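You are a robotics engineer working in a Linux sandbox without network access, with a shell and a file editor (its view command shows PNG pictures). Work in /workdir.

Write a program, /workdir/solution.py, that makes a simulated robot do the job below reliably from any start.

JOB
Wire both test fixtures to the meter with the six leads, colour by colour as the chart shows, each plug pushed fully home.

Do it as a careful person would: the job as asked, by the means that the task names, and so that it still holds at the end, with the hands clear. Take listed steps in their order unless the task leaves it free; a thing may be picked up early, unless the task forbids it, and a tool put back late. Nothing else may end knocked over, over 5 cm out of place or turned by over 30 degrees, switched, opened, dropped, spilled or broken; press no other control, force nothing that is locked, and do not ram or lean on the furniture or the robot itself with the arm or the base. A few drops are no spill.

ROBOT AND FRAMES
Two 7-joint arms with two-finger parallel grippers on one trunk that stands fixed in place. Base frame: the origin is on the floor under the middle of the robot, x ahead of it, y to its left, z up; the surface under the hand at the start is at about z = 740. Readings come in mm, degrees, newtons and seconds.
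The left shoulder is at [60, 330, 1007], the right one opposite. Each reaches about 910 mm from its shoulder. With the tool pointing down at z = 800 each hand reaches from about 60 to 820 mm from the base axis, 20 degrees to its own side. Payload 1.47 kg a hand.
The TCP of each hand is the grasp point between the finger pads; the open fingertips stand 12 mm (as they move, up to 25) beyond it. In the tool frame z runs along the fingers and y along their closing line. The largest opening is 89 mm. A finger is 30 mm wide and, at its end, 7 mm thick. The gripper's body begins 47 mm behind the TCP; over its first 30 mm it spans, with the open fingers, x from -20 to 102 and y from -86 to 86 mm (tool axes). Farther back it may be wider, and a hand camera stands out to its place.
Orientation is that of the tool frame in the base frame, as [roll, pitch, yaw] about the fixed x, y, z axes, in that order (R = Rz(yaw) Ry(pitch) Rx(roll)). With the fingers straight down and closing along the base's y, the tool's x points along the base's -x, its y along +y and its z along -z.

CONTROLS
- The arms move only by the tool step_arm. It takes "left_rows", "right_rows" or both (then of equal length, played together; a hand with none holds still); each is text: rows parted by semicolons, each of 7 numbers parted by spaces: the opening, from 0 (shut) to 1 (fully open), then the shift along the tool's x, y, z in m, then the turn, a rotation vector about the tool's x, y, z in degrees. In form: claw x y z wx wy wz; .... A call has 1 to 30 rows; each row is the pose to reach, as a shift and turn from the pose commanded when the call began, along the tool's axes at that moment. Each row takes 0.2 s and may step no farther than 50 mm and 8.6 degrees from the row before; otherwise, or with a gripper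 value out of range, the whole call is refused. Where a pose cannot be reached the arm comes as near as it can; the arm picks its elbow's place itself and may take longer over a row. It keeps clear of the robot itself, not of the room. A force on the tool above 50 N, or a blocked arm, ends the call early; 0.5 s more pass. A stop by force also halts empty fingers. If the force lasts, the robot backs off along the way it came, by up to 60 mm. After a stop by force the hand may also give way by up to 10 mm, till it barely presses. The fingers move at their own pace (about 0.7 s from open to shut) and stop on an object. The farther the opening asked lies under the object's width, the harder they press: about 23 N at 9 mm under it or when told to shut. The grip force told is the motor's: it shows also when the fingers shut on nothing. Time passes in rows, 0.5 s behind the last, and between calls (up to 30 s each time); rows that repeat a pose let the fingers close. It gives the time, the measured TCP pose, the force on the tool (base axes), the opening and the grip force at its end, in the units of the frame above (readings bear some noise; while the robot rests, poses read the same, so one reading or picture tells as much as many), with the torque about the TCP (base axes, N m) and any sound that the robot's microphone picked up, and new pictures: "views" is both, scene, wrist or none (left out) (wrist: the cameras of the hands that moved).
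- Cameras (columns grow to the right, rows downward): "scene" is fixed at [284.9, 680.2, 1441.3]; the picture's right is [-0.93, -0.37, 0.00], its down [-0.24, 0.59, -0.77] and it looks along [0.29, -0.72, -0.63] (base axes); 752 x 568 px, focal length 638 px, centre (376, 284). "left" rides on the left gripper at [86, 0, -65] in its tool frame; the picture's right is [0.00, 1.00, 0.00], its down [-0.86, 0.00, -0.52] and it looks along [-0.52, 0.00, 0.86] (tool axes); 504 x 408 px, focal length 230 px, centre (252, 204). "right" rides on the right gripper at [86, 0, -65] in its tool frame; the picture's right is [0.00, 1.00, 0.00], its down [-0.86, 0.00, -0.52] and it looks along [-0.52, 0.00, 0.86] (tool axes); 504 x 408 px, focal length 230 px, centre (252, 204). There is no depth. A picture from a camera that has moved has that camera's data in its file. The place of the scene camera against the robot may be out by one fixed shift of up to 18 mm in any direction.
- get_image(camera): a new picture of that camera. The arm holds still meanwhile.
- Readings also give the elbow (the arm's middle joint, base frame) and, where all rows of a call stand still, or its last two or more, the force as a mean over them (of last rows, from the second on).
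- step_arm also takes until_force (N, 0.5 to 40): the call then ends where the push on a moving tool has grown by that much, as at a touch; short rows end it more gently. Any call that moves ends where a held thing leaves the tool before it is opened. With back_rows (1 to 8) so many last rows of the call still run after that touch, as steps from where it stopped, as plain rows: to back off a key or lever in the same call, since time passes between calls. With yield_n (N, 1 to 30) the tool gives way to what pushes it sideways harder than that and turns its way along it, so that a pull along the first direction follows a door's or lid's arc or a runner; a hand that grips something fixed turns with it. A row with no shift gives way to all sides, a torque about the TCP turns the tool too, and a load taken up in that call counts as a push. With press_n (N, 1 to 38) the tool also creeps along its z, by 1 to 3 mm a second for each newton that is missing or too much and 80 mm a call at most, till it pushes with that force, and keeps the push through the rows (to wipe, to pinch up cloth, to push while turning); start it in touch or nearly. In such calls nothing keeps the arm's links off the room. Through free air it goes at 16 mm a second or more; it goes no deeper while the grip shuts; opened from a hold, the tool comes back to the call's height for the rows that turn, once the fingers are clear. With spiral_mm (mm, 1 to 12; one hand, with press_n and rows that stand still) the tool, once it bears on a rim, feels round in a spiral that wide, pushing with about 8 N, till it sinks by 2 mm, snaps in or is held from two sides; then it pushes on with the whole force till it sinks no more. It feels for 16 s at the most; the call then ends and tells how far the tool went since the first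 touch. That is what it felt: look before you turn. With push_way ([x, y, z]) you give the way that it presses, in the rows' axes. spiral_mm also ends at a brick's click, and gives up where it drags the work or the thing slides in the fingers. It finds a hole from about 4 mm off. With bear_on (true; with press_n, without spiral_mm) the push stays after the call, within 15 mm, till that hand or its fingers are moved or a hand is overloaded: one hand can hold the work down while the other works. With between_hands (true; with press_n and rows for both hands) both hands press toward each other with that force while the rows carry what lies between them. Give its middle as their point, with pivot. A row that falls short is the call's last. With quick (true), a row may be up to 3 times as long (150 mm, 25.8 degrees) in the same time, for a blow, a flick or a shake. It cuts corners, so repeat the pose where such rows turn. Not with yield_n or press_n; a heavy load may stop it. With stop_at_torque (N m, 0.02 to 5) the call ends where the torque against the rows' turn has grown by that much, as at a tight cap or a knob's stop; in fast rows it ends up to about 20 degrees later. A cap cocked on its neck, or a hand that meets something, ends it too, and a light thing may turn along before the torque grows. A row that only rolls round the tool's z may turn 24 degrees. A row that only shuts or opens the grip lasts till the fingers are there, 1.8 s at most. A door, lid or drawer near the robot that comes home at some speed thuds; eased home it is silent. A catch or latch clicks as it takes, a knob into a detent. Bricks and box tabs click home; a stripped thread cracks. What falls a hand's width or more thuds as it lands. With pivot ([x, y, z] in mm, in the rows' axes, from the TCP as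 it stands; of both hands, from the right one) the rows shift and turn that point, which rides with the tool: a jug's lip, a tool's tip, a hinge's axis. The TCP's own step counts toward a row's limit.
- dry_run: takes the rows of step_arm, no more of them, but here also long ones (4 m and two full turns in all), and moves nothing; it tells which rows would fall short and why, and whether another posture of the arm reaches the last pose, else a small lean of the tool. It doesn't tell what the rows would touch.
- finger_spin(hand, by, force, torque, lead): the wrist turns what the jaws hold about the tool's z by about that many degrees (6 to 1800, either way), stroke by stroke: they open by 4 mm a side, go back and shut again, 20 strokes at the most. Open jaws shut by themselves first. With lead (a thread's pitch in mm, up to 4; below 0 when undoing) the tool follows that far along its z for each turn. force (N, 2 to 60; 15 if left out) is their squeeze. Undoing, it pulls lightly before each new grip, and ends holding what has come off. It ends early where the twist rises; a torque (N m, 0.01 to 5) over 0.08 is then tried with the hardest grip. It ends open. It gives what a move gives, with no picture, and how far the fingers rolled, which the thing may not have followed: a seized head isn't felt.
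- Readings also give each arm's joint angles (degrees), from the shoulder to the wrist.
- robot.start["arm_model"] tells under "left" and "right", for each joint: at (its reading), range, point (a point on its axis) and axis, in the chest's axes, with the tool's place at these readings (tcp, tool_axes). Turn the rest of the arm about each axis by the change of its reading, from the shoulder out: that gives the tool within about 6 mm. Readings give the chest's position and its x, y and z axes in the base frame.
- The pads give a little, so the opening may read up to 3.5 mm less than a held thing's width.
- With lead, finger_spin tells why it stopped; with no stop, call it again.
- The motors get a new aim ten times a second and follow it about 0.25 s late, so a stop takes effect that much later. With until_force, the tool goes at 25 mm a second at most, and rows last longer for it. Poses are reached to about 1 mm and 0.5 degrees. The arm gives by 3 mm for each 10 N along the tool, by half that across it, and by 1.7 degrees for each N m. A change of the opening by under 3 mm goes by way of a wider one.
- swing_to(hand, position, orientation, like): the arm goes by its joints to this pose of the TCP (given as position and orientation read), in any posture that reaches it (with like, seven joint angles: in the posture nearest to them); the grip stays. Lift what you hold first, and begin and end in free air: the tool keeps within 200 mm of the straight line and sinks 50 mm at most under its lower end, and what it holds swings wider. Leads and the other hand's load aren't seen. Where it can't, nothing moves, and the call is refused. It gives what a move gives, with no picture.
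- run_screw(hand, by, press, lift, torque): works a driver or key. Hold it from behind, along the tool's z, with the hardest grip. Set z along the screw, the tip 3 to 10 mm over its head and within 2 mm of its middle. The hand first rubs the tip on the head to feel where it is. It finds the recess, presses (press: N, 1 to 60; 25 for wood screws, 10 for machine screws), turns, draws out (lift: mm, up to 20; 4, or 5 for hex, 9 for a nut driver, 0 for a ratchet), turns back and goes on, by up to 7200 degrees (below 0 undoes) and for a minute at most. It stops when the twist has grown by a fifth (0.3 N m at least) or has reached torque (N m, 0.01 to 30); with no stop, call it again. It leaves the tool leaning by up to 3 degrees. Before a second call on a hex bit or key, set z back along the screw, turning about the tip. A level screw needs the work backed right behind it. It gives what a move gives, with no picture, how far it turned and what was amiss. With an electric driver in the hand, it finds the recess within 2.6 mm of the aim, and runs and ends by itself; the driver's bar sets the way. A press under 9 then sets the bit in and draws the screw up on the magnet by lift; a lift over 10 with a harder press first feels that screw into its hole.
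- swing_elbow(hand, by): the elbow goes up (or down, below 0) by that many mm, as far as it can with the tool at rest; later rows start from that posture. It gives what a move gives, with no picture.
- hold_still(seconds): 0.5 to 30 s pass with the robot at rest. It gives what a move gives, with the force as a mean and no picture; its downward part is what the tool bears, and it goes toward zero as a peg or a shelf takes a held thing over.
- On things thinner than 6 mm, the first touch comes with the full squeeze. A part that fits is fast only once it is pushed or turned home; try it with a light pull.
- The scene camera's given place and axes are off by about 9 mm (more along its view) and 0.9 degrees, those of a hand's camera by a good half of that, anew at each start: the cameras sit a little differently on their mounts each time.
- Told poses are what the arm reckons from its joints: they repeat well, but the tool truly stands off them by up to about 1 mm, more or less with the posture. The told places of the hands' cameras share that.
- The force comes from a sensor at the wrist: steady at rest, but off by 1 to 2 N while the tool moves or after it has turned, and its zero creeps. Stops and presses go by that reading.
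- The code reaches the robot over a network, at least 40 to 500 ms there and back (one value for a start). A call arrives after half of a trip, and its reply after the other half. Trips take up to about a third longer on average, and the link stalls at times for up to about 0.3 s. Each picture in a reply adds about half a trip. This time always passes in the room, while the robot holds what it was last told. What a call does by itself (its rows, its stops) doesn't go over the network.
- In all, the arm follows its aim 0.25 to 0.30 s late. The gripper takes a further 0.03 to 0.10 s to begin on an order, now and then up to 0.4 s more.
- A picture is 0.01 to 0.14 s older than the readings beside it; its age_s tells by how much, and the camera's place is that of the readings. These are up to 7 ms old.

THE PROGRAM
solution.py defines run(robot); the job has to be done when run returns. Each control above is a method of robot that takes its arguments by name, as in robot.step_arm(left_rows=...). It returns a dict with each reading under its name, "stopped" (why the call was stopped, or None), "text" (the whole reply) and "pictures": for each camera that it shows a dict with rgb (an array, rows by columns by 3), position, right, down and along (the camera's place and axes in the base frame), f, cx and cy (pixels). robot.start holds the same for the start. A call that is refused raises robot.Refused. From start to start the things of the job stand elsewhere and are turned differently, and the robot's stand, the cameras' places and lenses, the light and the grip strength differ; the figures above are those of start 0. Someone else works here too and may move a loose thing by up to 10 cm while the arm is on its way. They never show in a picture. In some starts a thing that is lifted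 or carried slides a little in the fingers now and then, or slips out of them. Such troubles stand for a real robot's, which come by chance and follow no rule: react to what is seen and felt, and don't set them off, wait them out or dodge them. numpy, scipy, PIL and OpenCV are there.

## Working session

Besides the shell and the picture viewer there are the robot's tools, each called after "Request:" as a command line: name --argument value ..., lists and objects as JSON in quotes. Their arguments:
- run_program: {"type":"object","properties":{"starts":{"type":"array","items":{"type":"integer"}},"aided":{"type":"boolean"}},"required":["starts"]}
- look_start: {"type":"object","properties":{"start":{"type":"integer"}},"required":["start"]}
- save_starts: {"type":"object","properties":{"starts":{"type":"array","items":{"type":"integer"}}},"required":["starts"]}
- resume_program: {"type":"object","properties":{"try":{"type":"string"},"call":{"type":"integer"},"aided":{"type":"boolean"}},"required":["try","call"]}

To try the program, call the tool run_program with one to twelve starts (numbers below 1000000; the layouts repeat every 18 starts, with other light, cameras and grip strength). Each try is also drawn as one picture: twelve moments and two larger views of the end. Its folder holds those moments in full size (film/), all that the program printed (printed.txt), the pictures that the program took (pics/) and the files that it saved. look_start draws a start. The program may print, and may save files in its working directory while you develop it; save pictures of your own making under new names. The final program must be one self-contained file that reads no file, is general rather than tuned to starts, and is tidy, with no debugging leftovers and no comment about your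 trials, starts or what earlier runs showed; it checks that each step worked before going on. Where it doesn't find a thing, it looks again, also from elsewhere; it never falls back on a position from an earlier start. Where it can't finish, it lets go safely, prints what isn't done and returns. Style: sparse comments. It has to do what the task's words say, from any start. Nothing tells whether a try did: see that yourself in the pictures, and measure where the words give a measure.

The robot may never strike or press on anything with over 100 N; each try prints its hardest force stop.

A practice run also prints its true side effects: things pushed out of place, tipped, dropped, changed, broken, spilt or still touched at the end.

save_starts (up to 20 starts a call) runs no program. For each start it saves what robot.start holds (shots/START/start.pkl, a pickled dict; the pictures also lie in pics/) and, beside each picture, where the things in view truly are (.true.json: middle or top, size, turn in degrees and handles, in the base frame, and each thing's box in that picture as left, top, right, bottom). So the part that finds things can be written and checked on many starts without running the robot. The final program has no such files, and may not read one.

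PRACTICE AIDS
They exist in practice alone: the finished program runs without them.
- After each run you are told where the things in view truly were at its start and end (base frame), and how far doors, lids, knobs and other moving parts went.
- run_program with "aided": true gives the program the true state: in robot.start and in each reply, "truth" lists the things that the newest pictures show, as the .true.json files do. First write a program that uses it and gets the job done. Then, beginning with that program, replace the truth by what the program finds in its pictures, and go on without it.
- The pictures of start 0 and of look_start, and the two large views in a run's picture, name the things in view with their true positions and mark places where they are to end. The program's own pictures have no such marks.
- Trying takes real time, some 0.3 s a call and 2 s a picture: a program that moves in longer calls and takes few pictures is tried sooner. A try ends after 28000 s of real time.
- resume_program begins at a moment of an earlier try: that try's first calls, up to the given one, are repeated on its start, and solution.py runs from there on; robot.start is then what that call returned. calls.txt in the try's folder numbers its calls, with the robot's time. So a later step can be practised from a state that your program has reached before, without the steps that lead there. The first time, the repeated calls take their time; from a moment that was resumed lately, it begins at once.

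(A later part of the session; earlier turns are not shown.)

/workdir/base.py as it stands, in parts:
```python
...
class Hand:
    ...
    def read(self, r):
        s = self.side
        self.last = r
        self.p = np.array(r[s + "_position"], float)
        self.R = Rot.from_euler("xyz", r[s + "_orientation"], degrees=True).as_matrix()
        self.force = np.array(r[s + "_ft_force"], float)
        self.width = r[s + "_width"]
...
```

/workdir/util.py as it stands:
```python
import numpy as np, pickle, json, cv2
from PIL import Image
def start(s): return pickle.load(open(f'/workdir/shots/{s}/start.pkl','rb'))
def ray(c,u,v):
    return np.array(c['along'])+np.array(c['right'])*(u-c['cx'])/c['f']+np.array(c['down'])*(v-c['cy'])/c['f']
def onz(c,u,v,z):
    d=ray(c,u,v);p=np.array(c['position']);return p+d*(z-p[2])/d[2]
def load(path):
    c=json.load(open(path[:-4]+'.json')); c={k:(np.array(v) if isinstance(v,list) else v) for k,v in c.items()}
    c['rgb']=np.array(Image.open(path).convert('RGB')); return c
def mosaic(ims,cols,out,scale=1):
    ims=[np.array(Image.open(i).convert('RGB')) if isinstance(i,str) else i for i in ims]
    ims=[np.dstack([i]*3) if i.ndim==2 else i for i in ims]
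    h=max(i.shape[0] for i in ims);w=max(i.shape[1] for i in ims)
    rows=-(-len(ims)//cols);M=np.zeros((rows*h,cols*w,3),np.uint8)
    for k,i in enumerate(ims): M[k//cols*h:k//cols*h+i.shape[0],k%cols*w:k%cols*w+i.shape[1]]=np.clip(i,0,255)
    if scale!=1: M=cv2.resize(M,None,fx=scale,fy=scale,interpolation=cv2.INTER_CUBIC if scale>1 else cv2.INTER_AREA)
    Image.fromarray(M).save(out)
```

View /workdir/tmp/a.png

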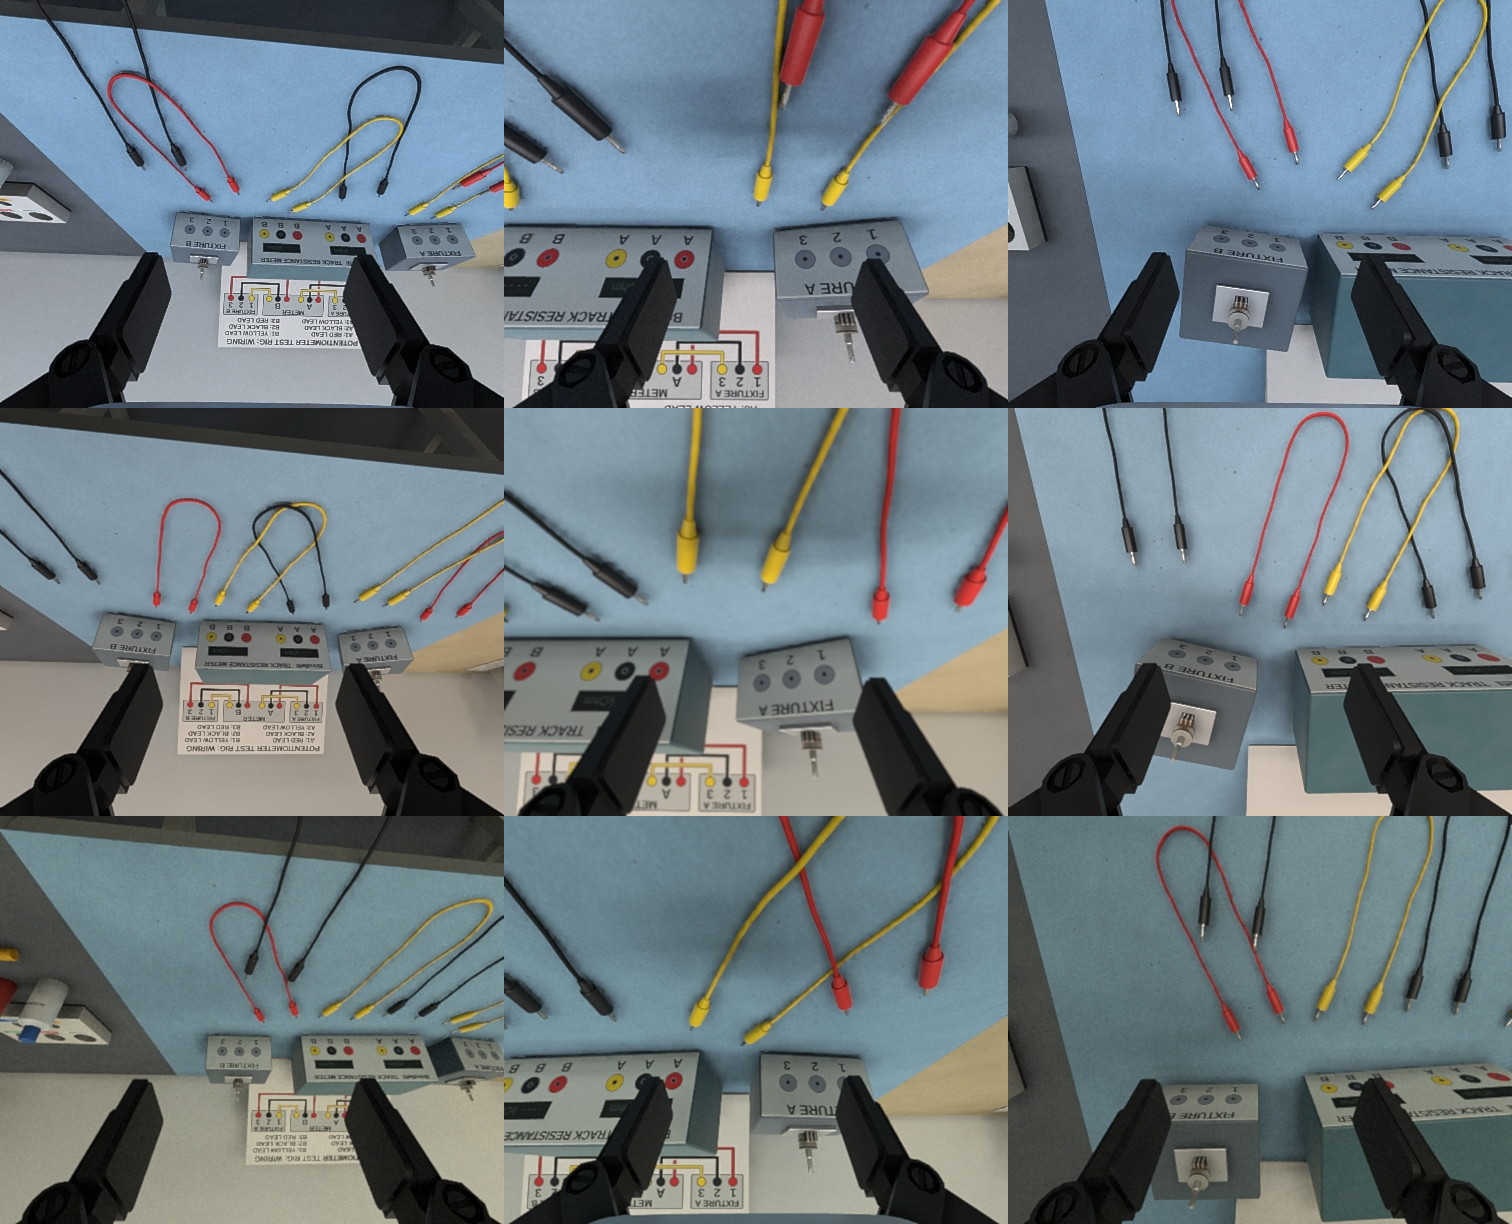

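```bash
cd /workdir; mkdir -p src; cat > src/a_head.py <<'E'
"""Wires two test fixtures to the meter with six banana leads. Lengths in mm, angles in degrees."""
import itertools
import re
from dataclasses import dataclass

import cv2
import numpy as np
from scipy import ndimage
from scipy.optimize import least_squares
from scipy.spatial.transform import Rotation

# The chart: lead colours of each group of sockets, from left to right.
FIXTURE_COLOURS = {"A": ("red", "black", "yellow"), "B": ("yellow", "black", "red")}
METER_COLOURS = ("red", "black", "yellow")

PITCH, RING_R, SOCKET_HEIGHT = 36.0, 10.5, 41.7
PIN, BARREL, TAIL = 18.5, 26.0, 10.5
PIN_R, BARREL_R, TAIL_R, END_R = 2.0, 6.3, 4.5, 2.6
CABLE = 410.0
FINGER_REACH, FINGER_HALF, FINGER_THICK, FULL_OPEN = 24.0, 15.0, 7.0, 89.0
ROUGH_TABLE_Z = 740.0
UP = np.array([0.0, 0.0, 1.0])


def heading(yaw, pitch=0.0):
    a, b = np.radians(yaw), np.radians(pitch)
    return np.array([np.cos(a) * np.cos(b), np.sin(a) * np.cos(b), np.sin(b)])


def yaw_of(v):
    return float(np.degrees(np.arctan2(v[1], v[0])))


def wrap(angle):
    return (angle + 180.0) % 360.0 - 180.0


def flat_distance(a, b):
    return float(np.hypot(a[0] - b[0], a[1] - b[1]))


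def at_height(point, z):
    return np.array([point[0], point[1], z], float)


class View:
    """A hand camera's picture, placed with the estimated error of its mount."""

    def __init__(self, picture, mount):
        self.rgb = np.asarray(picture["rgb"], np.float32)
        self.f = picture["f"]
        self.centre = np.array([picture["cx"], picture["cy"]]) - 0.5
        self.told_position = np.asarray(picture["position"], float)
        self.told_axes = np.array([picture[k] for k in ("right", "down", "along")], float).T
        self.remount(mount)

    def remount(self, mount):
        self.position = self.told_position + self.told_axes @ mount[:3]
        self.axes = self.told_axes @ Rotation.from_rotvec(mount[3:], degrees=True).as_matrix()
        return self

    def project(self, points):
        q = (points - self.position) @ self.axes
        return q[..., :2] / np.maximum(q[..., 2:], 1.0) * self.f + self.centre

    def ray(self, pixel):
        return self.axes @ np.append((pixel - self.centre) / self.f, 1.0)

    def sample(self, image, points, outside=np.nan):
        return read_pixels(image, self.project(points), outside)


def read_pixels(image, pixels, outside=np.nan):
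    grid = np.clip(pixels, -1e4, 1e4).astype(np.float32).reshape(-1, pixels.shape[-2], 2)
    out = cv2.remap(image, grid, None, cv2.INTER_LINEAR, borderValue=(outside,) * 4)
    return out.reshape(pixels.shape[:-1] + image.shape[2:])
E
cat > src/b_rig.py <<'E'


# ---------------------------------------------------------------- meter and fixtures

@dataclass
class Box:
    """An instrument case; centre is the middle of the row of sockets on its front."""
    name: str
    centre: np.ndarray
    yaw: float

    @property
    def is_meter(self):
        return self.name == "meter"

    @property
    def offsets(self):
        return PITCH * np.array([3, 2, 1, -1, -2, -3] if self.is_meter else [1, 0, -1])

    @property
    def size(self):
        """Half width, depth, and height over the sockets."""
        return (134.0, 160.0, 68.0) if self.is_meter else (68.0, 120.0, 38.0)

    def sockets(self):
        return self.centre + np.outer(self.offsets, heading(self.yaw + 90))

    def corners(self, margin=0.0):
        half, depth, top = self.size
        return np.array([self.centre + d * heading(self.yaw) + s * heading(self.yaw + 90) + h * UP
                         for d in (-margin, depth) for s in (-half - margin, half + margin)
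                         for h in (-SOCKET_HEIGHT, top)])

    def distance(self, points):
        """Level distance of points from the case."""
        half, depth, _ = self.size
        q = points[..., :2] - self.centre[:2]
        d, s = q @ heading(self.yaw)[:2], q @ heading(self.yaw + 90)[:2]
        return np.hypot(np.maximum(np.maximum(-d, d - depth), 0), np.maximum(np.abs(s) - half, 0))


def panel_template(box, cell):
    """A coarse drawing of a case's front, and the heights of its rows."""
    paint = {"red": (0.9, 0.2, 0.2), "black": (0.17, 0.17, 0.2), "yellow": (1.05, 0.9, 0.15), None: (0.55, 0.58, 0.65)}
    half = box.size[0] - 6
    heights = np.arange(44.0 if box.is_meter else 34.0, -33, -cell)
    s, h = np.meshgrid(np.arange(-half, half + 0.1, cell), heights)
    image = np.ones(s.shape + (3,), np.float32)
    for offset, colour in zip(box.offsets, METER_COLOURS * 2 if box.is_meter else [None] * 3):
        image[np.hypot(s - offset, h) < RING_R] = paint[colour]
        image[np.hypot(s - offset, h) < 2.5] = 0.25
        image[(np.abs(s - offset) < 4.5) & (np.abs(h + 21) < 6)] = 0.65
    if box.is_meter:
        image[(np.abs(np.abs(s) - 2 * PITCH) < 40) & (np.abs(h - 30.5) < 9.5)] = 0.17
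    else:
        image[(np.abs(s) < 39) & (h > 24)] = 0.62
    return cv2.GaussianBlur(image, (0, 0), 0.7), heights


def find_panel(view, name, around, depth_range, side_range, yaws):
    """Sweeps upright planes through the picture; gives the best match and its score."""
    cell = 2.0
    template, heights = panel_template(Box(name, around, 0.0), cell)
    half = (template.shape[1] - 1) * cell / 2
    sides = np.arange(-side_range - half, side_range + half, cell)
    best = (None, 0.0)
    for yaw in yaws:
        ahead, left = heading(yaw), heading(yaw + 90)
        strip = around + sides[None, :, None] * left + heights[:, None, None] * UP
        for depth in np.arange(-depth_range, depth_range, 3.0):
            seen = view.sample(view.rgb, strip + depth * ahead, 0.0)
            scores = cv2.matchTemplate(seen, template, cv2.TM_CCOEFF_NORMED)[0]
            for k in np.argsort(-scores)[:1]:
                if scores[k] > best[1] and seen[:, k:k + template.shape[1]].std() > 4:
                    best = (Box(name, around + depth * ahead + (sides[k] + half) * left, float(yaw)), scores[k])
    return best


def find_rings(view, box, search):
    """Pixel centres of those socket rings of a case that lie in full view, by their index."""
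    blue = np.ascontiguousarray(view.rgb[..., 2])
    left = heading(box.yaw + 90)
    turn = np.linspace(0, 2 * np.pi, 40, endpoint=False)
    spokes = np.outer(np.cos(turn), left) + np.outer(np.sin(turn), UP)
    steps = np.arange(-search, search + 0.1)
    shifts = (steps[:, None, None] * left + steps[None, :, None] * UP).reshape(-1, 3)
    radii = np.arange(RING_R - 3.5, RING_R + 3.5, 0.1)
    shape = np.c_[np.ones(len(turn)), np.cos(turn), np.sin(turn), np.cos(2 * turn), np.sin(2 * turn)]
    found = {}
    for index, point in enumerate(box.sockets()):
        outer, inner = (view.sample(blue, (point + shifts)[:, None] + r * spokes) for r in (RING_R + 2.5, RING_R - 2.5))
        contrast = np.percentile(np.nan_to_num(np.log((outer + 5) / (inner + 5))), 15, axis=1)
        if contrast.max() < 0.08:
            continue
        point = point + shifts[contrast.argmax()]
        for _ in range(3):
            profiles = view.sample(blue, point + radii[None, :, None] * spokes[:, None], 0.0)
            edge = radii[ndimage.gaussian_filter1d(profiles, 6, axis=1, order=1, mode="nearest").argmax(axis=1)]
            fit = np.linalg.lstsq(shape, edge, rcond=None)[0]
            point = point + fit[1] * left + fit[2] * UP
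        if np.std(edge - shape @ fit) < 0.45 and abs(fit[0] - RING_R) < 1.0 and np.hypot(*fit[3:]) < 0.8:
            found[index] = view.project(point)
    return found


def adjust(sightings, boxes, mount):
    """Fits a camera's mount and the cases' places to ring sightings: (view, case name, rings)."""
    names = list(boxes)
    begin = np.r_[mount, boxes[names[0]].centre[2], np.ravel([[*boxes[n].centre[:2], boxes[n].yaw] for n in names])]

    def placed(x):
        return {n: Box(n, at_height(row, x[6]), row[2]) for n, row in zip(names, x[7:].reshape(-1, 3))}

    def misses(x):
        cases = placed(x)
        return np.concatenate([(view.remount(x[:6]).project(cases[name].sockets()[list(rings)])
                                - list(rings.values())).ravel() for view, name, rings in sightings])

    def residuals(x):
        return np.r_[misses(x) / 0.3, x[:3] / 3.5, x[3:6] / 0.4, (x[6] - ROUGH_TABLE_Z - SOCKET_HEIGHT) / 3,
                     (x[7:] - begin[7:]) / 30]

    x = least_squares(residuals, begin, loss="soft_l1").x
    return x[:6], placed(x), float(np.percentile(np.abs(misses(x)), 80))
E
cat > t3.py <<'E'
import glob,time,sys
from util import *
for f in ['a_head','b_rig']: exec(open(f'src/{f}.py').read())
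np.set_printoptions(precision=1,suppress=True,linewidth=200)
for s in [0,2,5,7,11,13,14,17]:
    fs=sorted(glob.glob(f'runs/006_start{s}/pics/00[1-9]*.png'))
    for k,name,sg in [(0,'B',-1),(1,'A',1)]:
        t=time.time()
        v=View(load(fs[k]),np.zeros(6))
        m,sc=find_panel(v,'meter',np.array([640,-50,781.7]),180,220,np.arange(-18,19,3))
        f,sf=find_panel(v,name,m.centre+sg*280*heading(m.yaw+90),75,75,m.yaw+np.arange(-36,37,6))
        v2=View(load(fs[4 if k==0 else 2]),np.zeros(6))
        B={'meter':m,name:f}
        S=[(u,n,find_rings(u,B[n],12)) for u in (v,v2) for n in B]
        n=[len(x[2]) for x in S]
        e,B,r=adjust([x for x in S if x[2]],B,np.zeros(6))
        print(s,m.centre[:2],m.yaw,'%.2f'%sc,name,f.centre[:2],f.yaw,'%.2f'%sf,n,'|',e,[np.r_[b.centre,b.yaw] for b in B.values()],'%.2f %.1fs'%(r,time.time()-t))
E
python3 t3.py | sed 's/array//g'
```

```text
0 [701.4 -25.2] -3.0 0.88 B [ 733.9 -264.2] -3.0 0.62 [5, 3, 2, 3] | [-0.   0.9 -2.5  0.3 -0.2  0.5] [([706.5, -24.2, 780.2,  -2.9]), ([ 732.4, -266.1,  780.2,   -2.7])] 0.04 8.5s
0 [700. -28.] 0.0 0.93 A [706. 223.] 0.0 0.66 [5, 3, 3, 2] | [ 0.  -1.3  2.2 -0.7  0.1  1. ] [([702. , -28.1, 783.3,  -2.9]), ([716.5, 224. , 783.3,  -3.8])] 0.06 8.1s
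2 [577.   6.] 0.0 0.92 B [ 568.5 -232.3] -18.0 0.70 [6, 3, 3, 3] | [ 0.6  1.1 -6.7  0.3 -0.1 -0.2] [([576.3,   9.4, 780.1,  -0.2]), ([ 568.8, -232.5,  780.1,  -16.1])] 0.05 7.9s
2 [574.   6.] 0.0 0.93 A [586. 269.] 0.0 0.60 [6, 3, 4, 2] | [ 0.1  0.3  6.7 -0.3 -0.3 -0.4] [([578.3,   4.2, 782.7,   0. ]), ([585.4, 264.4, 782.7,  -2.7])] 0.04 7.4s
5 [731.2 -86.8] -3.0 0.88 B [ 724.8 -314.1] -9.0 0.66 [6, 3, 3, 3] | [-0.2  0.2 -0.6 -0.1 -0.6 -0.3] [([734.9, -90.3, 781.1,  -0.9]), ([ 731.7, -318.9,  781.1,   -8.7])] 0.06 8.0s
5 [743.  -91.4] -3.0 0.93 A [740.  184.4] 9.0 0.66 [5, 3, 3, 2] | [-0.6 -0.7  0.   0.3  0.1 -0.5] [([736. , -87.7, 782.5,  -0.6]), ([726.3, 184. , 782.5,  12.6])] 0.05 8.0s
7 [586. -86.] 0.0 0.93 B [ 556. -329.] 0.0 0.60 [6, 3, 4, 2] | [-0.6 -1.7 -0.4 -0.2 -0.1  0.1] [([585.1, -87.2, 782. ,  -0.2]), ([ 554.1, -329.1,  782. ,    3.2])] 0.06 8.2s
7 [577. -88.] 0.0 0.93 A [555.  155.1] -6.0 0.69 [6, 3, 2, 3] | [ 0.2 -0.   2.4 -0.1 -0.3 -0.3] [([578.9, -89.1, 782.4,  -0.2]), ([554.6, 153. , 782.4,  -6. ])] 0.08 8.2s
11 [ 709. -196.] 0.0 0.93 B [ 711.7 -449. ] -12.0 0.71 [6, 3, 4, 2] | [-0.3  0.5 -0.1 -0.1  0.2 -0.1] [([ 714.7, -194.4,  781.2,    1.3]), ([ 717. , -449.2,  781.2,  -13.8])] 0.07 8.0s
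11 [ 730. -202.] 0.0 0.92 A [753.6  54.6] 24.0 0.66 [3, 1, 3, 0] | [-0.5 -1.3  2.2  0.2 -0.5  0.1] [([ 712.6, -195.4,  784. ,    0.2]), ([737.2,  53.4, 784. ,  24. ])] 0.07 7.5s
13 [667.  22.] 0.0 0.94 B [ 661. -221.] 0.0 0.62 [6, 3, 4, 3] | [ 0.2 -1.   1.2  0.2  0.4  0.2] [([660.7,  21.4, 783. ,  -0.5]), ([ 652. , -219.4,  783. ,   -3. ])] 0.05 8.2s
13 [667.  26.] 0.0 0.90 A [689.2 295.3] 6.0 0.60 [6, 3, 4, 3] | [-0.9  1.6  1.1  0.3 -0.3  0.4] [([662.3,  23.3, 781.9,  -0.8]), ([688.3, 289.9, 781.9,   4.6])] 0.08 8.3s
14 [714.4  20. ] 3.0 0.93 B [ 743.5 -247.9] 3.0 0.67 [6, 3, 4, 3] | [ 0.1 -1.2  2.9 -0.4  0.4  0.1] [([716. ,  22.6, 783.6,   4.3]), ([ 740.4, -245.2,  783.6,    0.5])] 0.06 8.4s
14 [726.2  19.4] 6.0 0.94 A [727.1 297.7] -6.0 0.75 [6, 3, 4, 2] | [ 0.4  0.3 -1.5  0.3  0.   0.2] [([724.4,  21.2, 780.5,   4.7]), ([726.7, 298.7, 780.5,  -6.9])] 0.09 8.0s
17 [ 704.5 -134.7] 3.0 0.87 B [ 714.3 -393.1] -3.0 0.58 [5, 2, 3, 0] | [ 0.2 -0.9  0.9  0.7  0.3  0.4] [([ 687.1, -136.6,  782.8,    0.5]), ([ 693. , -385.4,  782.8,   -2.2])] 0.06 8.2s
17 [ 682. -124.] 0.0 0.87 A [655.9 137.6] -6.0 0.59 [5, 3, 4, 2] | [-0.5  1.8 -2.1  0.2 -0.5 -0.3] [([ 688.1, -133.7,  780.3,    0.3]), ([659.4, 134.3, 780.3,  -2.1])] 0.08 8.3s
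```

```bash
cd /workdir; python3 - <<'E'
s=open('src/a_head.py').read()
s=s.replace('''    def __init__(self, picture, mount):
        self.rgb = np.asarray(picture["rgb"], np.float32)
''','''    def __init__(self, picture, mount, tcp, tool, width):
        self.rgb = np.asarray(picture["rgb"], np.float32)
        self.tcp, self.tool, self.width = tcp, tool, width
''')
s=s.replace('''

def read_pixels''','''
    def cover(self, solids):
        """Mask of the pixels taken by convex solids, each given by its corners."""
        mask = np.zeros(self.rgb.shape[:2], np.float32)
        for corners in solids:
            pixels = np.clip(self.project(corners), -2e4, 2e4).astype(np.int32)
            cv2.fillConvexPoly(mask, cv2.convexHull(pixels), 1.0)
        return mask

    def fingers(self, margin):
        inner, half = self.width / 2 - margin, FINGER_HALF + margin
        levels = ((FINGER_REACH + margin, 10), (-10, 22), (-47, 70))
        return [self.tcp + np.array([(x, side * y, z) for x in (-half, half) for z, thick in levels
                                     for y in (inner, inner + thick + 2 * margin)]) @ self.tool.T for side in (-1, 1)]


def read_pixels''')
s+='''

def ramp(value, low, high):
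    return np.clip((value - low) / (high - low), 0, 1)
'''
open('src/a_head.py','w').write(s)
E
cat > src/c_plug.py <<'E'


# ---------------------------------------------------------------- plugs and cables

COLOURS = ("red", "yellow", "black")
MAT_RGB = np.array([112.0, 152.0, 182.0], np.float32)
UNMIX = np.linalg.inv(np.array([MAT_RGB, [190, 42, 48], [200, 180, 30]])).astype(np.float32)


@dataclass
class Plug:
    """shoulder is where the pin leaves the barrel; yaw and pitch are those of the pin."""
    colour: str
    shoulder: np.ndarray
    yaw: float
    pitch: float = 0.0
    score: float = 0.0

    def at(self, along):
        return self.shoulder + np.multiply.outer(along, heading(self.yaw, self.pitch))

    @property
    def middle(self):
        return self.at(-BARREL / 2)

    def place(self, points):
        frame = np.array([heading(self.yaw, self.pitch), heading(self.yaw + 90), heading(self.yaw, self.pitch + 90)])
        return self.shoulder + points @ frame

    def solids(self, margin=0.0):
        return [self.place(turned([(x, r + margin) for x, r in part])) for part in PLUG_PARTS]


PLUG_PARTS = ([(0, PIN_R), (PIN - 2, PIN_R), (PIN, 1.0)],
              [(0, BARREL_R), (-BARREL, BARREL_R)],
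              [(-BARREL, TAIL_R), (-BARREL - TAIL, END_R)],
              [(-BARREL - TAIL + 1, END_R), (-BARREL - TAIL - 15, END_R + 3)])


def turned(profile):
    turn = np.linspace(0, 2 * np.pi, 32, endpoint=False)
    return np.concatenate([np.c_[np.full(32, x), r * np.cos(turn), r * np.sin(turn)] for x, r in profile])


def outline(view, plug):
    """Points of the plug's silhouette in its own frame, their outward picture normals, and which are the pin's."""
    solids = [turned(part) for part in PLUG_PARTS]
    pixels = [view.project(plug.place(s)).astype(np.float32) for s in solids]
    rims = [cv2.convexHull(p, returnPoints=False)[:, 0] for p in pixels]
    spacing = 1.2 * view.f / max((plug.middle - view.position) @ view.axes[:, 2], 20)
    points, normals, pin = [], [], []
    for k in range(3):
        rim = np.append(rims[k], rims[k][0])
        sides = np.diff(pixels[k][rim], axis=0)
        lengths = np.linalg.norm(sides, axis=1) + 1e-6
        run = np.r_[0, np.cumsum(lengths)]
        for s in np.arange(0, run[-1], spacing):
            i = min(np.searchsorted(run, s, "right") - 1, len(sides) - 1)
            share = (s - run[i]) / lengths[i]
            pixel = tuple(map(float, pixels[k][rim[i]] + share * sides[i]))
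            if all(cv2.pointPolygonTest(pixels[j][rims[j]], pixel, True) < -0.3 * spacing for j in range(4) if j != k):
                points.append(solids[k][rim[i]] * (1 - share) + solids[k][rim[i + 1]] * share)
                normals.append(np.array([sides[i, 1], -sides[i, 0]]) / lengths[i])
                pin.append(k == 0)
    return np.array(points), np.array(normals), np.array(pin)


def balanced(view):
    """The picture with the blue mat brought to its usual colour."""
    pixels = view.rgb[::4, ::4].reshape(-1, 3)
    blueness = (pixels[:, 2] - pixels[:, 0]) / (pixels.sum(axis=1) + 60)
    mat = pixels[blueness >= 0.6 * np.percentile(blueness, 90) - 1e-6]
    return view.rgb * (MAT_RGB / np.maximum(np.percentile(mat, 65, axis=0), 1)).astype(np.float32)


class Plan:
    """A picture redrawn from above, 1 mm to the cell, as one soft mask for each lead colour."""

    def __init__(self, view, z, solids, reach):
        self.view, self.z = view, z
        self.origin = np.round(view.position[:2]) - reach
        cells = np.arange(2.0 * reach)
        x, y = np.meshgrid(cells + self.origin[0], cells + self.origin[1])
        pixels = view.project(np.dstack([x, y, np.full(x.shape, z)]))
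        self.seen = 1 - read_pixels(view.cover(solids + view.fingers(3.0)), pixels, 1.0)
        self.rgb = cv2.GaussianBlur(read_pixels(balanced(view), pixels, 0.0), (0, 0), 0.6)
        parts = self.rgb @ UNMIX
        total = parts.sum(axis=2) + 0.04
        red, yellow = parts[..., 1] / total, parts[..., 2] / total
        self.masks = {"red": ramp(red - yellow, 0.2, 0.6), "yellow": ramp(yellow - red, 0.25, 0.65)}
        blue = self.rgb[..., 2]
        ground = cv2.morphologyEx(cv2.GaussianBlur(blue, (0, 0), 1.5), cv2.MORPH_CLOSE, np.ones((29, 29), np.uint8))
        self.masks["black"] = (ramp(blue / (ground + 1), 0.8, 0.55) * ramp(red + yellow, 0.03, 0.15)
                               * ramp(np.abs(red - yellow), 0.35, 0.18))
        for colour in COLOURS:
            self.masks[colour] = (self.masks[colour] * self.seen).astype(np.float32)
        self.any = np.maximum.reduce(list(self.masks.values()))

    def read(self, image, points):
        return read_pixels(image, points[..., :2] - self.origin, 0.0)

    def shadow(self, pixels):
        """Where the rays through these pixels meet the plane."""
        view = self.view
        rays = np.c_[(pixels - view.centre) / view.f, np.ones(len(pixels))] @ view.axes.T
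        return view.position + rays * (self.z - view.position[2]) / np.minimum(rays[:, 2:], -1e-3)

    def match(self, plug, shifts):
        """How well the plug explains the mask of its colour, for each of these shifts."""
        view, mask = self.view, self.masks[plug.colour]
        points, normals, pin = outline(view, plug)
        scale = view.f / ((plug.middle - view.position) @ view.axes[:, 2])
        edge, out = view.project(plug.place(points[~pin])), normals[~pin] * scale

        def mean(image, pixels):
            return self.read(image, self.shadow(pixels)[None] + shifts[:, None]).mean(axis=1)

        def on_axis(start, end):
            return view.project(plug.at(np.linspace(start, end, 8)))

        inside = 0.6 * mean(mask, edge - 1.5 * out) + 0.4 * mean(self.any, edge - 1.5 * out)
        cable = mean(mask, on_axis(-BARREL - TAIL, -BARREL - TAIL - 22)) - mean(mask, on_axis(PIN - 6, PIN + 14))
        return 0.8 * (inside - mean(mask, edge + 1.8 * out)) + 0.2 * cable

    def plugs(self, colours=COLOURS):
        steps = np.arange(-8, 8.1, 1.0)
        shifts = np.array([(x, y, 0) for x in steps for y in steps])
        found = []
        for colour in colours:
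            body = cv2.GaussianBlur(self.masks[colour], (0, 0), 5)
            rows, columns = np.nonzero((body > 0.45) & (body == ndimage.maximum_filter(body, 13)))
            for k in np.argsort(-body[rows, columns])[:14]:
                middle = at_height(self.origin + (columns[k], rows[k]), self.z)

                def tried(yaw):
                    plug = Plug(colour, middle + BARREL / 2 * heading(yaw), wrap(yaw))
                    scores = self.match(plug, shifts)
                    return Plug(colour, plug.shoulder + shifts[scores.argmax()], plug.yaw, 0.0, float(scores.max()))

                rough = sorted(map(tried, range(0, 360, 15)), key=lambda p: -p.score)[:3]
                found.append(max(rough + [tried(p.yaw + d) for p in rough for d in (-5, 5)], key=lambda p: p.score))
        kept = []
        for plug in sorted(found, key=lambda p: -p.score):
            if plug.score > PLUG_SCORE and all(flat_distance(plug.middle, k.middle) > 11 for k in kept):
                kept.append(plug)
        return kept


PLUG_SCORE = 0.3
E
cat > dev.py <<'E'
import glob,time,sys,os
from util import *
for f in sorted(glob.glob('/workdir/src/[a-e]_*.py')): exec(compile(open(f).read(),f,'exec'))
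np.set_printoptions(precision=1,suppress=True,linewidth=200)
CAM=np.array([[0,1,0],[-.857,0,-.515],[-.515,0,.857]]).T
def mkview(path,mount=np.zeros(6),width=89):
    c=load(path);R=np.array([c['right'],c['down'],c['along']]).T@CAM.T
    return View(c,mount,c['position']-R@[86,0,-65],R,width)
def draw(view,plugs,k=2):
    im=cv2.resize(view.rgb,None,fx=k,fy=k,interpolation=cv2.INTER_CUBIC).clip(0,255).astype(np.uint8)
    for p in plugs:
        for u in (view.project(p.place(outline(view,p)[0]))+.5)*k-.5: cv2.circle(im,tuple(map(int,u.round())),0 if k<3 else 1,(0,255,0),-1)
        cv2.putText(im,'%s%.2f'%(p.colour[0],p.score),tuple(map(int,view.project(p.at(35))*k)),0,.45,(255,255,255),1)
    return im
E
cat > t4.py <<'E'
from dev import *
ims=[]
for s in [0,2,5,7,11,13,14,17]:
    fs=sorted(glob.glob(f'runs/006_start{s}/pics/00[1-9]*.png'))
    for k in [3,5]:
        t=time.time();v=mkview(fs[k]);P=Plan(v,746.3,[],280);pl=P.plugs()
        print(s,'%.1fs'%(time.time()-t),' '.join('%s(%.0f,%.0f,%.0f|%.2f)'%(p.colour[0],*p.at(-9)[:2],p.yaw,p.score) for p in pl))
        if (s,k) in [(5,3),(14,5),(11,3)]:
            ims.append((P.rgb[60:500,160:],np.dstack([P.masks['red']+P.masks['yellow'],P.masks['yellow'],P.masks['black']])[60:500,160:]*255))
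mosaic([i[0] for i in ims]+[i[1] for i in ims],3,'tmp/a.png')
E
python3 t4.py
```

```text
0 1.3s r(704,392,25|0.92) y(651,-101,0|0.88) y(610,204,30|0.82) y(645,148,30|0.81) b(616,22,-160|0.46) b(656,-37,10|0.40) b(850,252,-175|0.39)
0 1.4s r(663,-222,-10|0.89) r(654,-285,-10|0.89) y(647,-151,0|0.81) y(649,-87,0|0.79) b(630,-327,-175|0.47) b(625,-23,-180|0.42) b(626,-383,165|0.40)
2 1.8s r(453,270,5|0.87) r(458,203,0|0.84) y(492,-41,5|0.83) y(533,258,0|0.82) y(523,192,5|0.80) b(427,85,-160|0.42) b(458,28,-160|0.42) r(349,-90,-20|0.41) r(599,102,125|0.32) y(492,-102,-5|0.31)
2 1.3s r(458,-226,-30|0.89) r(460,-166,-40|0.86) y(493,-39,10|0.80) y(494,-99,0|0.75) b(462,19,-140|0.38) b(416,-332,-175|0.38) b(418,-275,10|0.37)
5 1.7s r(564,181,-10|0.95) r(553,119,-10|0.93) y(671,-128,-40|0.75) y(666,167,-5|0.75) y(658,104,-5|0.74) y(634,-179,-40|0.59) b(596,-76,-150|0.44) b(575,-16,-150|0.40)
5 1.6s r(608,-263,20|0.90) r(643,-317,25|0.88) y(631,-185,-40|0.84) y(671,-136,-40|0.81) b(613,-73,15|0.46) b(525,-341,-180|0.40) b(557,-406,0|0.38) b(846,-332,170|0.37)
7 1.3s r(397,198,-5|0.85) r(404,263,-5|0.84) y(474,176,5|0.70) y(479,111,5|0.67) y(465,-140,-10|0.54) b(463,20,-175|0.45) b(458,-38,165|0.41) b(684,141,-85|0.32)
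7 1.9s r(498,-276,-5|0.90) r(491,-340,-5|0.89) y(464,-199,-5|0.82) y(473,-136,-5|0.81) b(386,-330,140|0.51) b(680,-346,175|0.45) b(464,-35,165|0.44) b(358,-399,160|0.44) y(607,-187,55|0.31)
11 1.3s r(649,132,20|0.84) y(648,-221,-20|0.84) r(626,194,20|0.81) y(598,32,-15|0.78) y(587,-27,-15|0.75) b(629,-160,-145|0.44) b(603,-100,-145|0.42)
11 1.7s r(639,-399,-15|0.88) r(658,-339,-15|0.87) y(646,-228,-20|0.86) y(625,-288,-15|0.82) b(628,-165,-150|0.44) b(574,-481,0|0.42) b(579,-539,10|0.40) b(848,-499,-20|0.36)
13 1.9s r(501,334,20|0.90) r(519,272,20|0.90) y(542,-2,20|0.86) y(581,230,-15|0.84) y(561,169,-15|0.82) y(438,-39,160|0.52) b(554,100,175|0.45) b(563,33,-20|0.43) r(686,123,125|0.34)
13 1.4s r(553,-161,-5|0.90) r(564,-223,-10|0.89) y(543,-8,20|0.77) y(552,-84,-20|0.75) b(566,-347,145|0.42) b(593,-288,145|0.40) b(540,32,-180|0.38)
14 1.6s r(578,354,25|0.91) r(605,298,25|0.87) y(627,-20,-15|0.78) y(631,171,-25|0.71) y(667,223,-35|0.65) b(621,88,-5|0.44) b(618,24,-10|0.40)
14 3.6s r(647,-213,25|0.88) r(620,-154,25|0.88) y(617,-91,-20|0.78) y(622,-29,-15|0.75) b(534,-181,-10|0.53) b(514,-241,-5|0.49) b(582,29,165|0.48) b(715,-446,10|0.47) b(524,-446,170|0.46) b(484,-446,170|0.45) b(561,-446,170|0.45) b(647,-446,10|0.44) b(469,-446,170|0.44) b(580,-446,170|0.44) b(609,-446,10|0.44) b(618,91,5|0.43)
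17 1.8s r(534,109,0|0.93) r(536,172,0|0.91) y(584,-218,-15|0.91) y(506,-9,0|0.89) y(599,-158,-15|0.85) y(506,-71,0|0.83) b(593,-95,-140|0.40) b(564,-39,-140|0.40) b(772,161,170|0.37)
17 1.5s r(636,-300,10|0.93) r(634,-357,10|0.92) y(508,-86,0|0.87) y(588,-236,-15|0.86) y(605,-175,-15|0.86) b(613,-414,175|0.48) b(600,-468,155|0.44) b(601,-103,-145|0.42)
```

View /workdir/tmp/a.png

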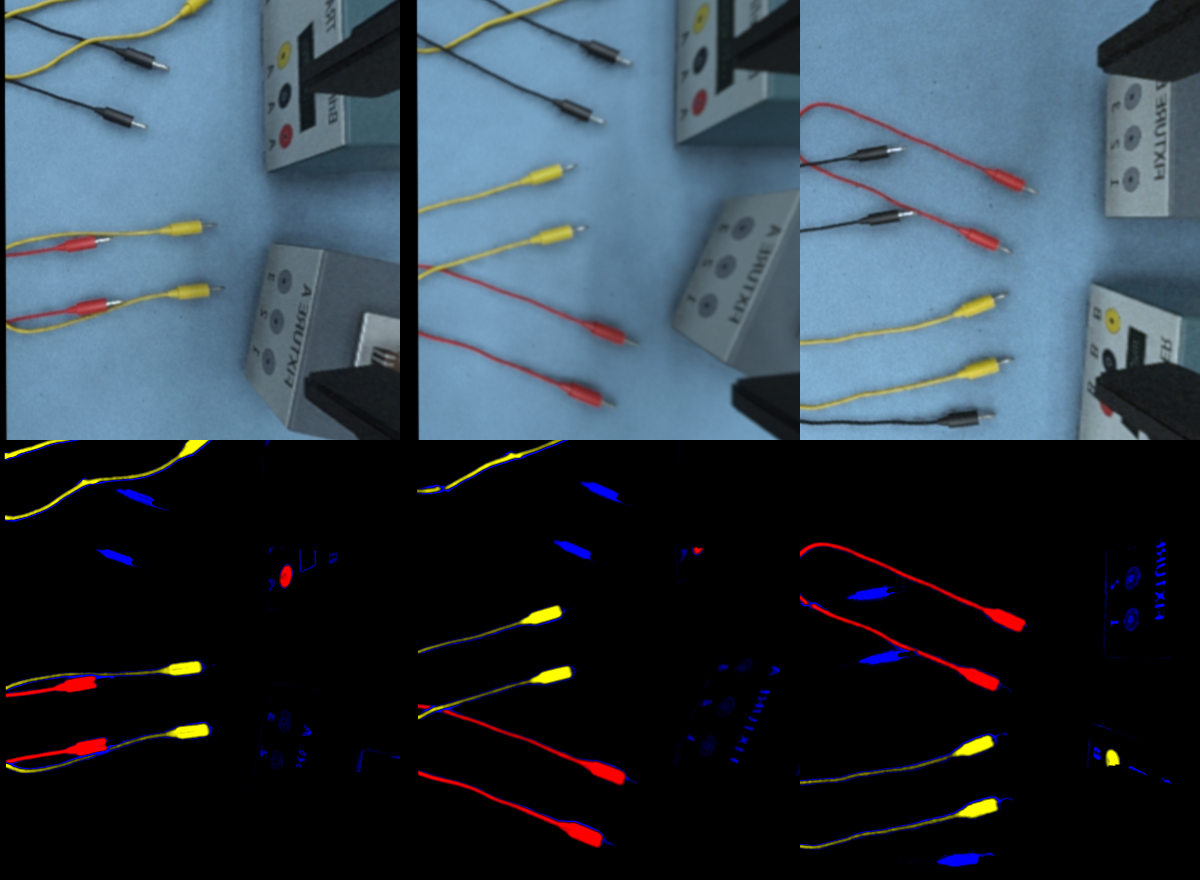

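```bash
cd /workdir; python3 - <<'E'
s=open('src/c_plug.py').read()
a=s.index('        self.masks = {"red"');b=s.index('        for colour in COLOURS:\n            self.masks')
s=s[:a]+'''        self.masks = {"red": ramp(red - yellow, 0.2, 0.6), "yellow": ramp(yellow - red, 0.22, 0.55)}
        light = cv2.cvtColor(self.rgb, cv2.COLOR_RGB2GRAY)
        ground = cv2.morphologyEx(cv2.GaussianBlur(np.minimum(light, 150), (0, 0), 2), cv2.MORPH_CLOSE,
                                  np.ones((29, 29), np.uint8))
        darkness = (ground - light) / np.maximum(ground - 38, 25)
        self.masks["black"] = ramp(darkness, 0.48, 0.76) * ramp(np.abs(red - yellow), 0.3, 0.15)
'''+s[b:]
open('src/c_plug.py','w').write(s)
E
python3 t4.py | sed 's/[ry]([^)]*) *//g'
```

```text
0 2.2s b(630,28,10|0.91) b(642,-37,10|0.86) b(751,53,85|0.62) b(850,252,-175|0.41)
0 1.7s b(646,-324,-5|0.97) b(641,-387,-5|0.93) b(643,-26,10|0.76) b(572,15,5|0.45) b(730,-150,10|0.40)
2 1.9s b(475,34,30|0.94) b(443,90,30|0.93) b(621,84,-90|0.45) 
2 1.4s b(431,-332,15|0.93) b(417,-272,15|0.90) b(476,31,30|0.72) b(609,-122,5|0.55)
5 2.1s b(591,-5,20|0.97) b(610,-65,20|0.87) b(776,-3,-85|0.45) 
5 2.0s b(542,-341,10|0.98) b(548,-404,5|0.97) b(612,-71,20|0.71) b(558,-31,10|0.40) b(755,-215,25|0.39)
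7 1.3s b(479,23,-5|0.89) b(474,-41,-5|0.82) b(615,39,-10|0.44)
7 2.0s b(408,-347,-25|0.84) b(480,-42,-5|0.81) b(376,-403,-25|0.78) b(605,-223,-160|0.57) b(632,-161,90|0.47) b(683,-346,170|0.38) b(494,19,5|0.32)
11 1.4s b(616,-88,25|0.84) b(643,-146,25|0.77) b(747,-63,-10|0.37)
11 2.0s b(566,-479,5|0.86) b(569,-542,5|0.84) b(642,-158,20|0.82) b(616,-101,20|0.51) b(748,-284,35|0.42)
13 2.2s b(570,101,-10|0.93) b(554,39,-10|0.79) b(705,111,-30|0.46) 
13 2.2s b(607,-298,-25|0.85) b(556,33,-10|0.84) b(580,-357,-25|0.72) b(679,-114,-165|0.46) b(561,84,-180|0.32)
14 1.7s b(612,91,0|0.95) b(608,30,-5|0.92) b(744,153,-5|0.43)
14 1.7s b(523,-179,-10|0.95) b(512,-243,-10|0.93) b(601,23,-5|0.85) b(605,86,0|0.70)
17 2.2s b(578,-25,30|0.94) b(608,-79,30|0.93) b(721,-53,-90|0.61) b(698,-232,-70|0.31) 
17 1.7s b(616,-476,-15|0.95) b(632,-414,-10|0.93) b(614,-92,30|0.65) b(484,-86,0|0.47) b(726,-268,5|0.38)
```

View /workdir/tmp/a.png

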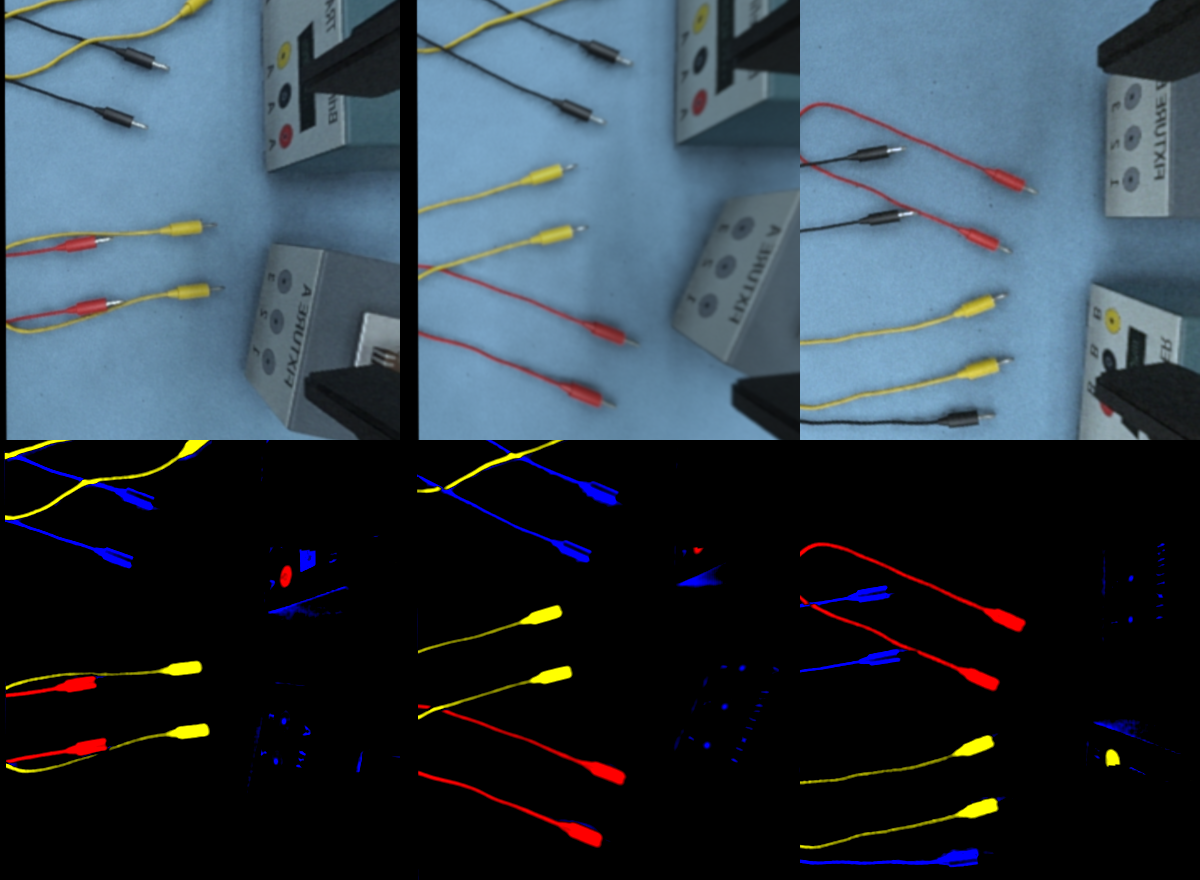

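```bash
cd /workdir; python3 - <<'E'
s=open('src/c_plug.py').read()
s=s.replace('''        self.masks["black"] = ramp(darkness, 0.48, 0.76) * ramp(np.abs(red - yellow), 0.3, 0.15)
''','''        black = ramp(darkness, 0.48, 0.76)
        gleam = cv2.morphologyEx(black, cv2.MORPH_CLOSE, np.ones((7, 7), np.uint8)) * ramp(red + yellow, 0.1, 0.2)
        self.masks["black"] = np.maximum(black, gleam) * ramp(np.abs(red - yellow), 0.3, 0.15)
''')
s=s.replace('''

PLUG_SCORE = 0.3
''','')
s=s.replace('COLOURS = ("red", "yellow", "black")\n','COLOURS = ("red", "yellow", "black")\nPLUG_SCORE = 0.4\n')
s+='''

def edge_images(view, colour):
    """Two pictures that brighten outward across the edge of the barrel and of the pin."""
    rgb = cv2.GaussianBlur(balanced(view), (0, 0), 0.7) + 8
    pin = np.log(rgb[..., 2] / rgb[..., 0])
    if colour == "black":
        return np.sqrt(rgb[..., 1]) / 6, pin
    other = rgb[..., 2] if colour == "yellow" else rgb[..., 1]
    return (other - rgb[..., 0]) / 130, pin


def fit_outline(view, plug, axes, spreads, search=3.0):
    """Moves the plug along the given axes (x, y, z, yaw, pitch) till its outline lies on the picture's edges.

    The score of the result is the share of the barrel's outline that was found."""
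    images = edge_images(view, plug.colour)
    axes, spreads = np.asarray(axes, float), np.asarray(spreads, float)
    scale = view.f / ((plug.middle - view.position) @ view.axes[:, 2])

    def moved(x):
        d = x @ axes
        yaw, pitch = plug.yaw + d[3], plug.pitch + d[4]
        return Plug(plug.colour, plug.middle + d[:3] + BARREL / 2 * heading(yaw, pitch), yaw, pitch)

    x = np.zeros(len(axes))
    for span in (search, search * 0.7, 1.5, 1.0):
        points, normals, pin = outline(view, moved(x))
        pixels = view.project(moved(x).place(points))
        steps = np.arange(-span * scale - 2, span * scale + 2, 0.1)
        lines = pixels[:, None] + steps[None, :, None] * normals[:, None]
        profiles = np.where(pin[:, None], read_pixels(images[1], lines), read_pixels(images[0], lines))
        slopes = np.nan_to_num(ndimage.gaussian_filter1d(profiles, 6, axis=1, order=1, mode="nearest")) * 10
        peaks = (slopes * np.exp(-0.5 * (steps / (span * scale)) ** 2)).argmax(axis=1)
        for _ in range(6):
            around = np.clip(peaks[:, None] + [0, -1, 1], 0, len(steps) - 1)
            peaks = around[np.arange(len(peaks)), np.take_along_axis(slopes, around, 1).argmax(axis=1)]
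        weights = ramp(slopes[np.arange(len(peaks)), peaks], 0.02, 0.1) * np.where(pin, 0.6, 1.0)
        edges = pixels + steps[peaks, None] * normals

        def misses(x):
            return ((view.project(moved(x).place(points)) - edges) * normals).sum(axis=1)

        for _ in range(2):
            trust = weights / np.sqrt(1 + (misses(x) / (0.5 * span * scale)) ** 2)
            x = least_squares(lambda x: np.r_[misses(x) * trust / 0.7, x / spreads], x, max_nfev=8).x
    result = moved(x)
    result.score = float(np.mean(((np.abs(misses(x)) < max(1.0, 0.6 * scale)) & (weights > 0.2))[~pin]))
    return result
'''
open('src/c_plug.py','w').write(s)
E
cat > t5.py <<'E'
from dev import *
import dev
fs=sorted(glob.glob('runs/003_start9/pics/*right.png'))[1:]
V=[mkview(f,width=w) for f,w in zip(fs,[89]*6+[36,27,27,13,13])]
B={'meter':Box('meter',np.array([620,-35,781.]),-2),'B':Box('B',np.array([628,-308,781.]),-5)}
S=[(u,n,find_rings(u,B[n],10)) for u in V for n in B]
e,B,r=adjust([x for x in S if x[2]],B,np.zeros(6));print(e,B,r)
z=B['B'].centre[2]-SOCKET_HEIGHT+BARREL_R
items=[]
for v in V[1:9]:
    v.remount(e)
    for p in Plan(v,z,[b.corners(4) for b in B.values()],200).plugs():
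        if p.score>.6 and np.linalg.norm(p.middle-v.position)<175: items.append((v,p))
ims=[]
for v,p in items:
    q=fit_outline(v,p,np.eye(5),[5,5,3,10,8]);print(p.colour,p.at(-9),p.yaw,'%.2f'%p.score,'->',q.at(-9),'%.1f %.1f %.2f'%(q.yaw,q.pitch,q.score))
    u=(v.project(q.middle)*4).astype(int);im=np.pad(draw(v,[q],4),((200,200),(200,200),(0,0)));ims.append(im[u[1]+20:u[1]+380,u[0]+50:u[0]+350])
mosaic(ims[:15],5,'tmp/a.png')
E
python3 t5.py
```

```text
[-1.4 -0.8  3.9  0.5 -0.1  0.1] {'meter': Box(name='meter', centre=array([620.5, -37.3, 781.7]), yaw=np.float64(-2.0879068557331957)), 'B': Box(name='B', centre=array([ 628.5, -310.3,  781.7]), yaw=np.float64(-4.844254474184736))} 0.3552656701703768
black [ 463.6 -318.7  746.3] -25.0 0.88 -> [ 465.8 -319.   747.5] -23.8 9.0 0.69
black [ 446.9 -362.   746.3] -15.0 0.78 -> [ 448.9 -363.9  744.1] -12.2 5.5 0.89
red [ 559.  -261.   746.3] 0.0 0.95 -> [ 559.3 -261.4  746.5] -6.4 6.2 1.00
red [ 563.  -323.7  746.3] 5.0 0.95 -> [ 563.  -324.6  746.3] 4.9 4.9 1.00
red [ 563.  -323.7  746.3] 5.0 0.96 -> [ 561.6 -323.9  747.8] 4.9 5.5 1.00
red [ 557.  -261.3  746.3] -5.0 0.95 -> [ 557.4 -262.   748.3] -6.8 5.9 1.00
yellow [547.9 -75.7 746.3] -10.0 0.98 -> [548.2 -76.7 747.2] -16.2 7.3 1.00
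yellow [ 536.9 -138.7  746.3] -10.0 0.98 -> [ 536.6 -138.9  747.3] -10.3 5.9 1.00
black [545.  -37.  746.3] 0.0 0.84 -> [531.8 -48.4 757.2] 3.7 -3.8 0.77
yellow [ 535.9 -138.7  746.3] -10.0 0.99 -> [ 536.2 -138.8  747.8] -10.3 6.7 1.00
yellow [547.9 -75.7 746.3] -10.0 0.98 -> [547.7 -76.8 747.5] -15.9 7.8 1.00
black [545.  -38.3 746.3] -5.0 0.75 -> [531.5 -48.7 759.3] 2.5 -3.6 0.73
yellow [546.9 -75.7 746.3] -10.0 0.99 -> [548.7 -76.5 746.7] -16.0 5.8 1.00
yellow [ 535.9 -138.7  746.3] -10.0 0.94 -> [ 536.7 -138.8  746.9] -10.3 3.9 1.00
black [548.  -37.7 746.3] 5.0 0.67 -> [533.8 -47.6 754.1] 9.0 -6.9 0.77
yellow [ 535.9 -138.7  746.3] -10.0 0.93 -> [ 534.8 -138.4  747.9] -10.4 0.4 1.00
yellow [546.9 -75.7 746.3] -10.0 0.82 -> [548.5 -76.4 746.8] -16.3 5.2 1.00
```

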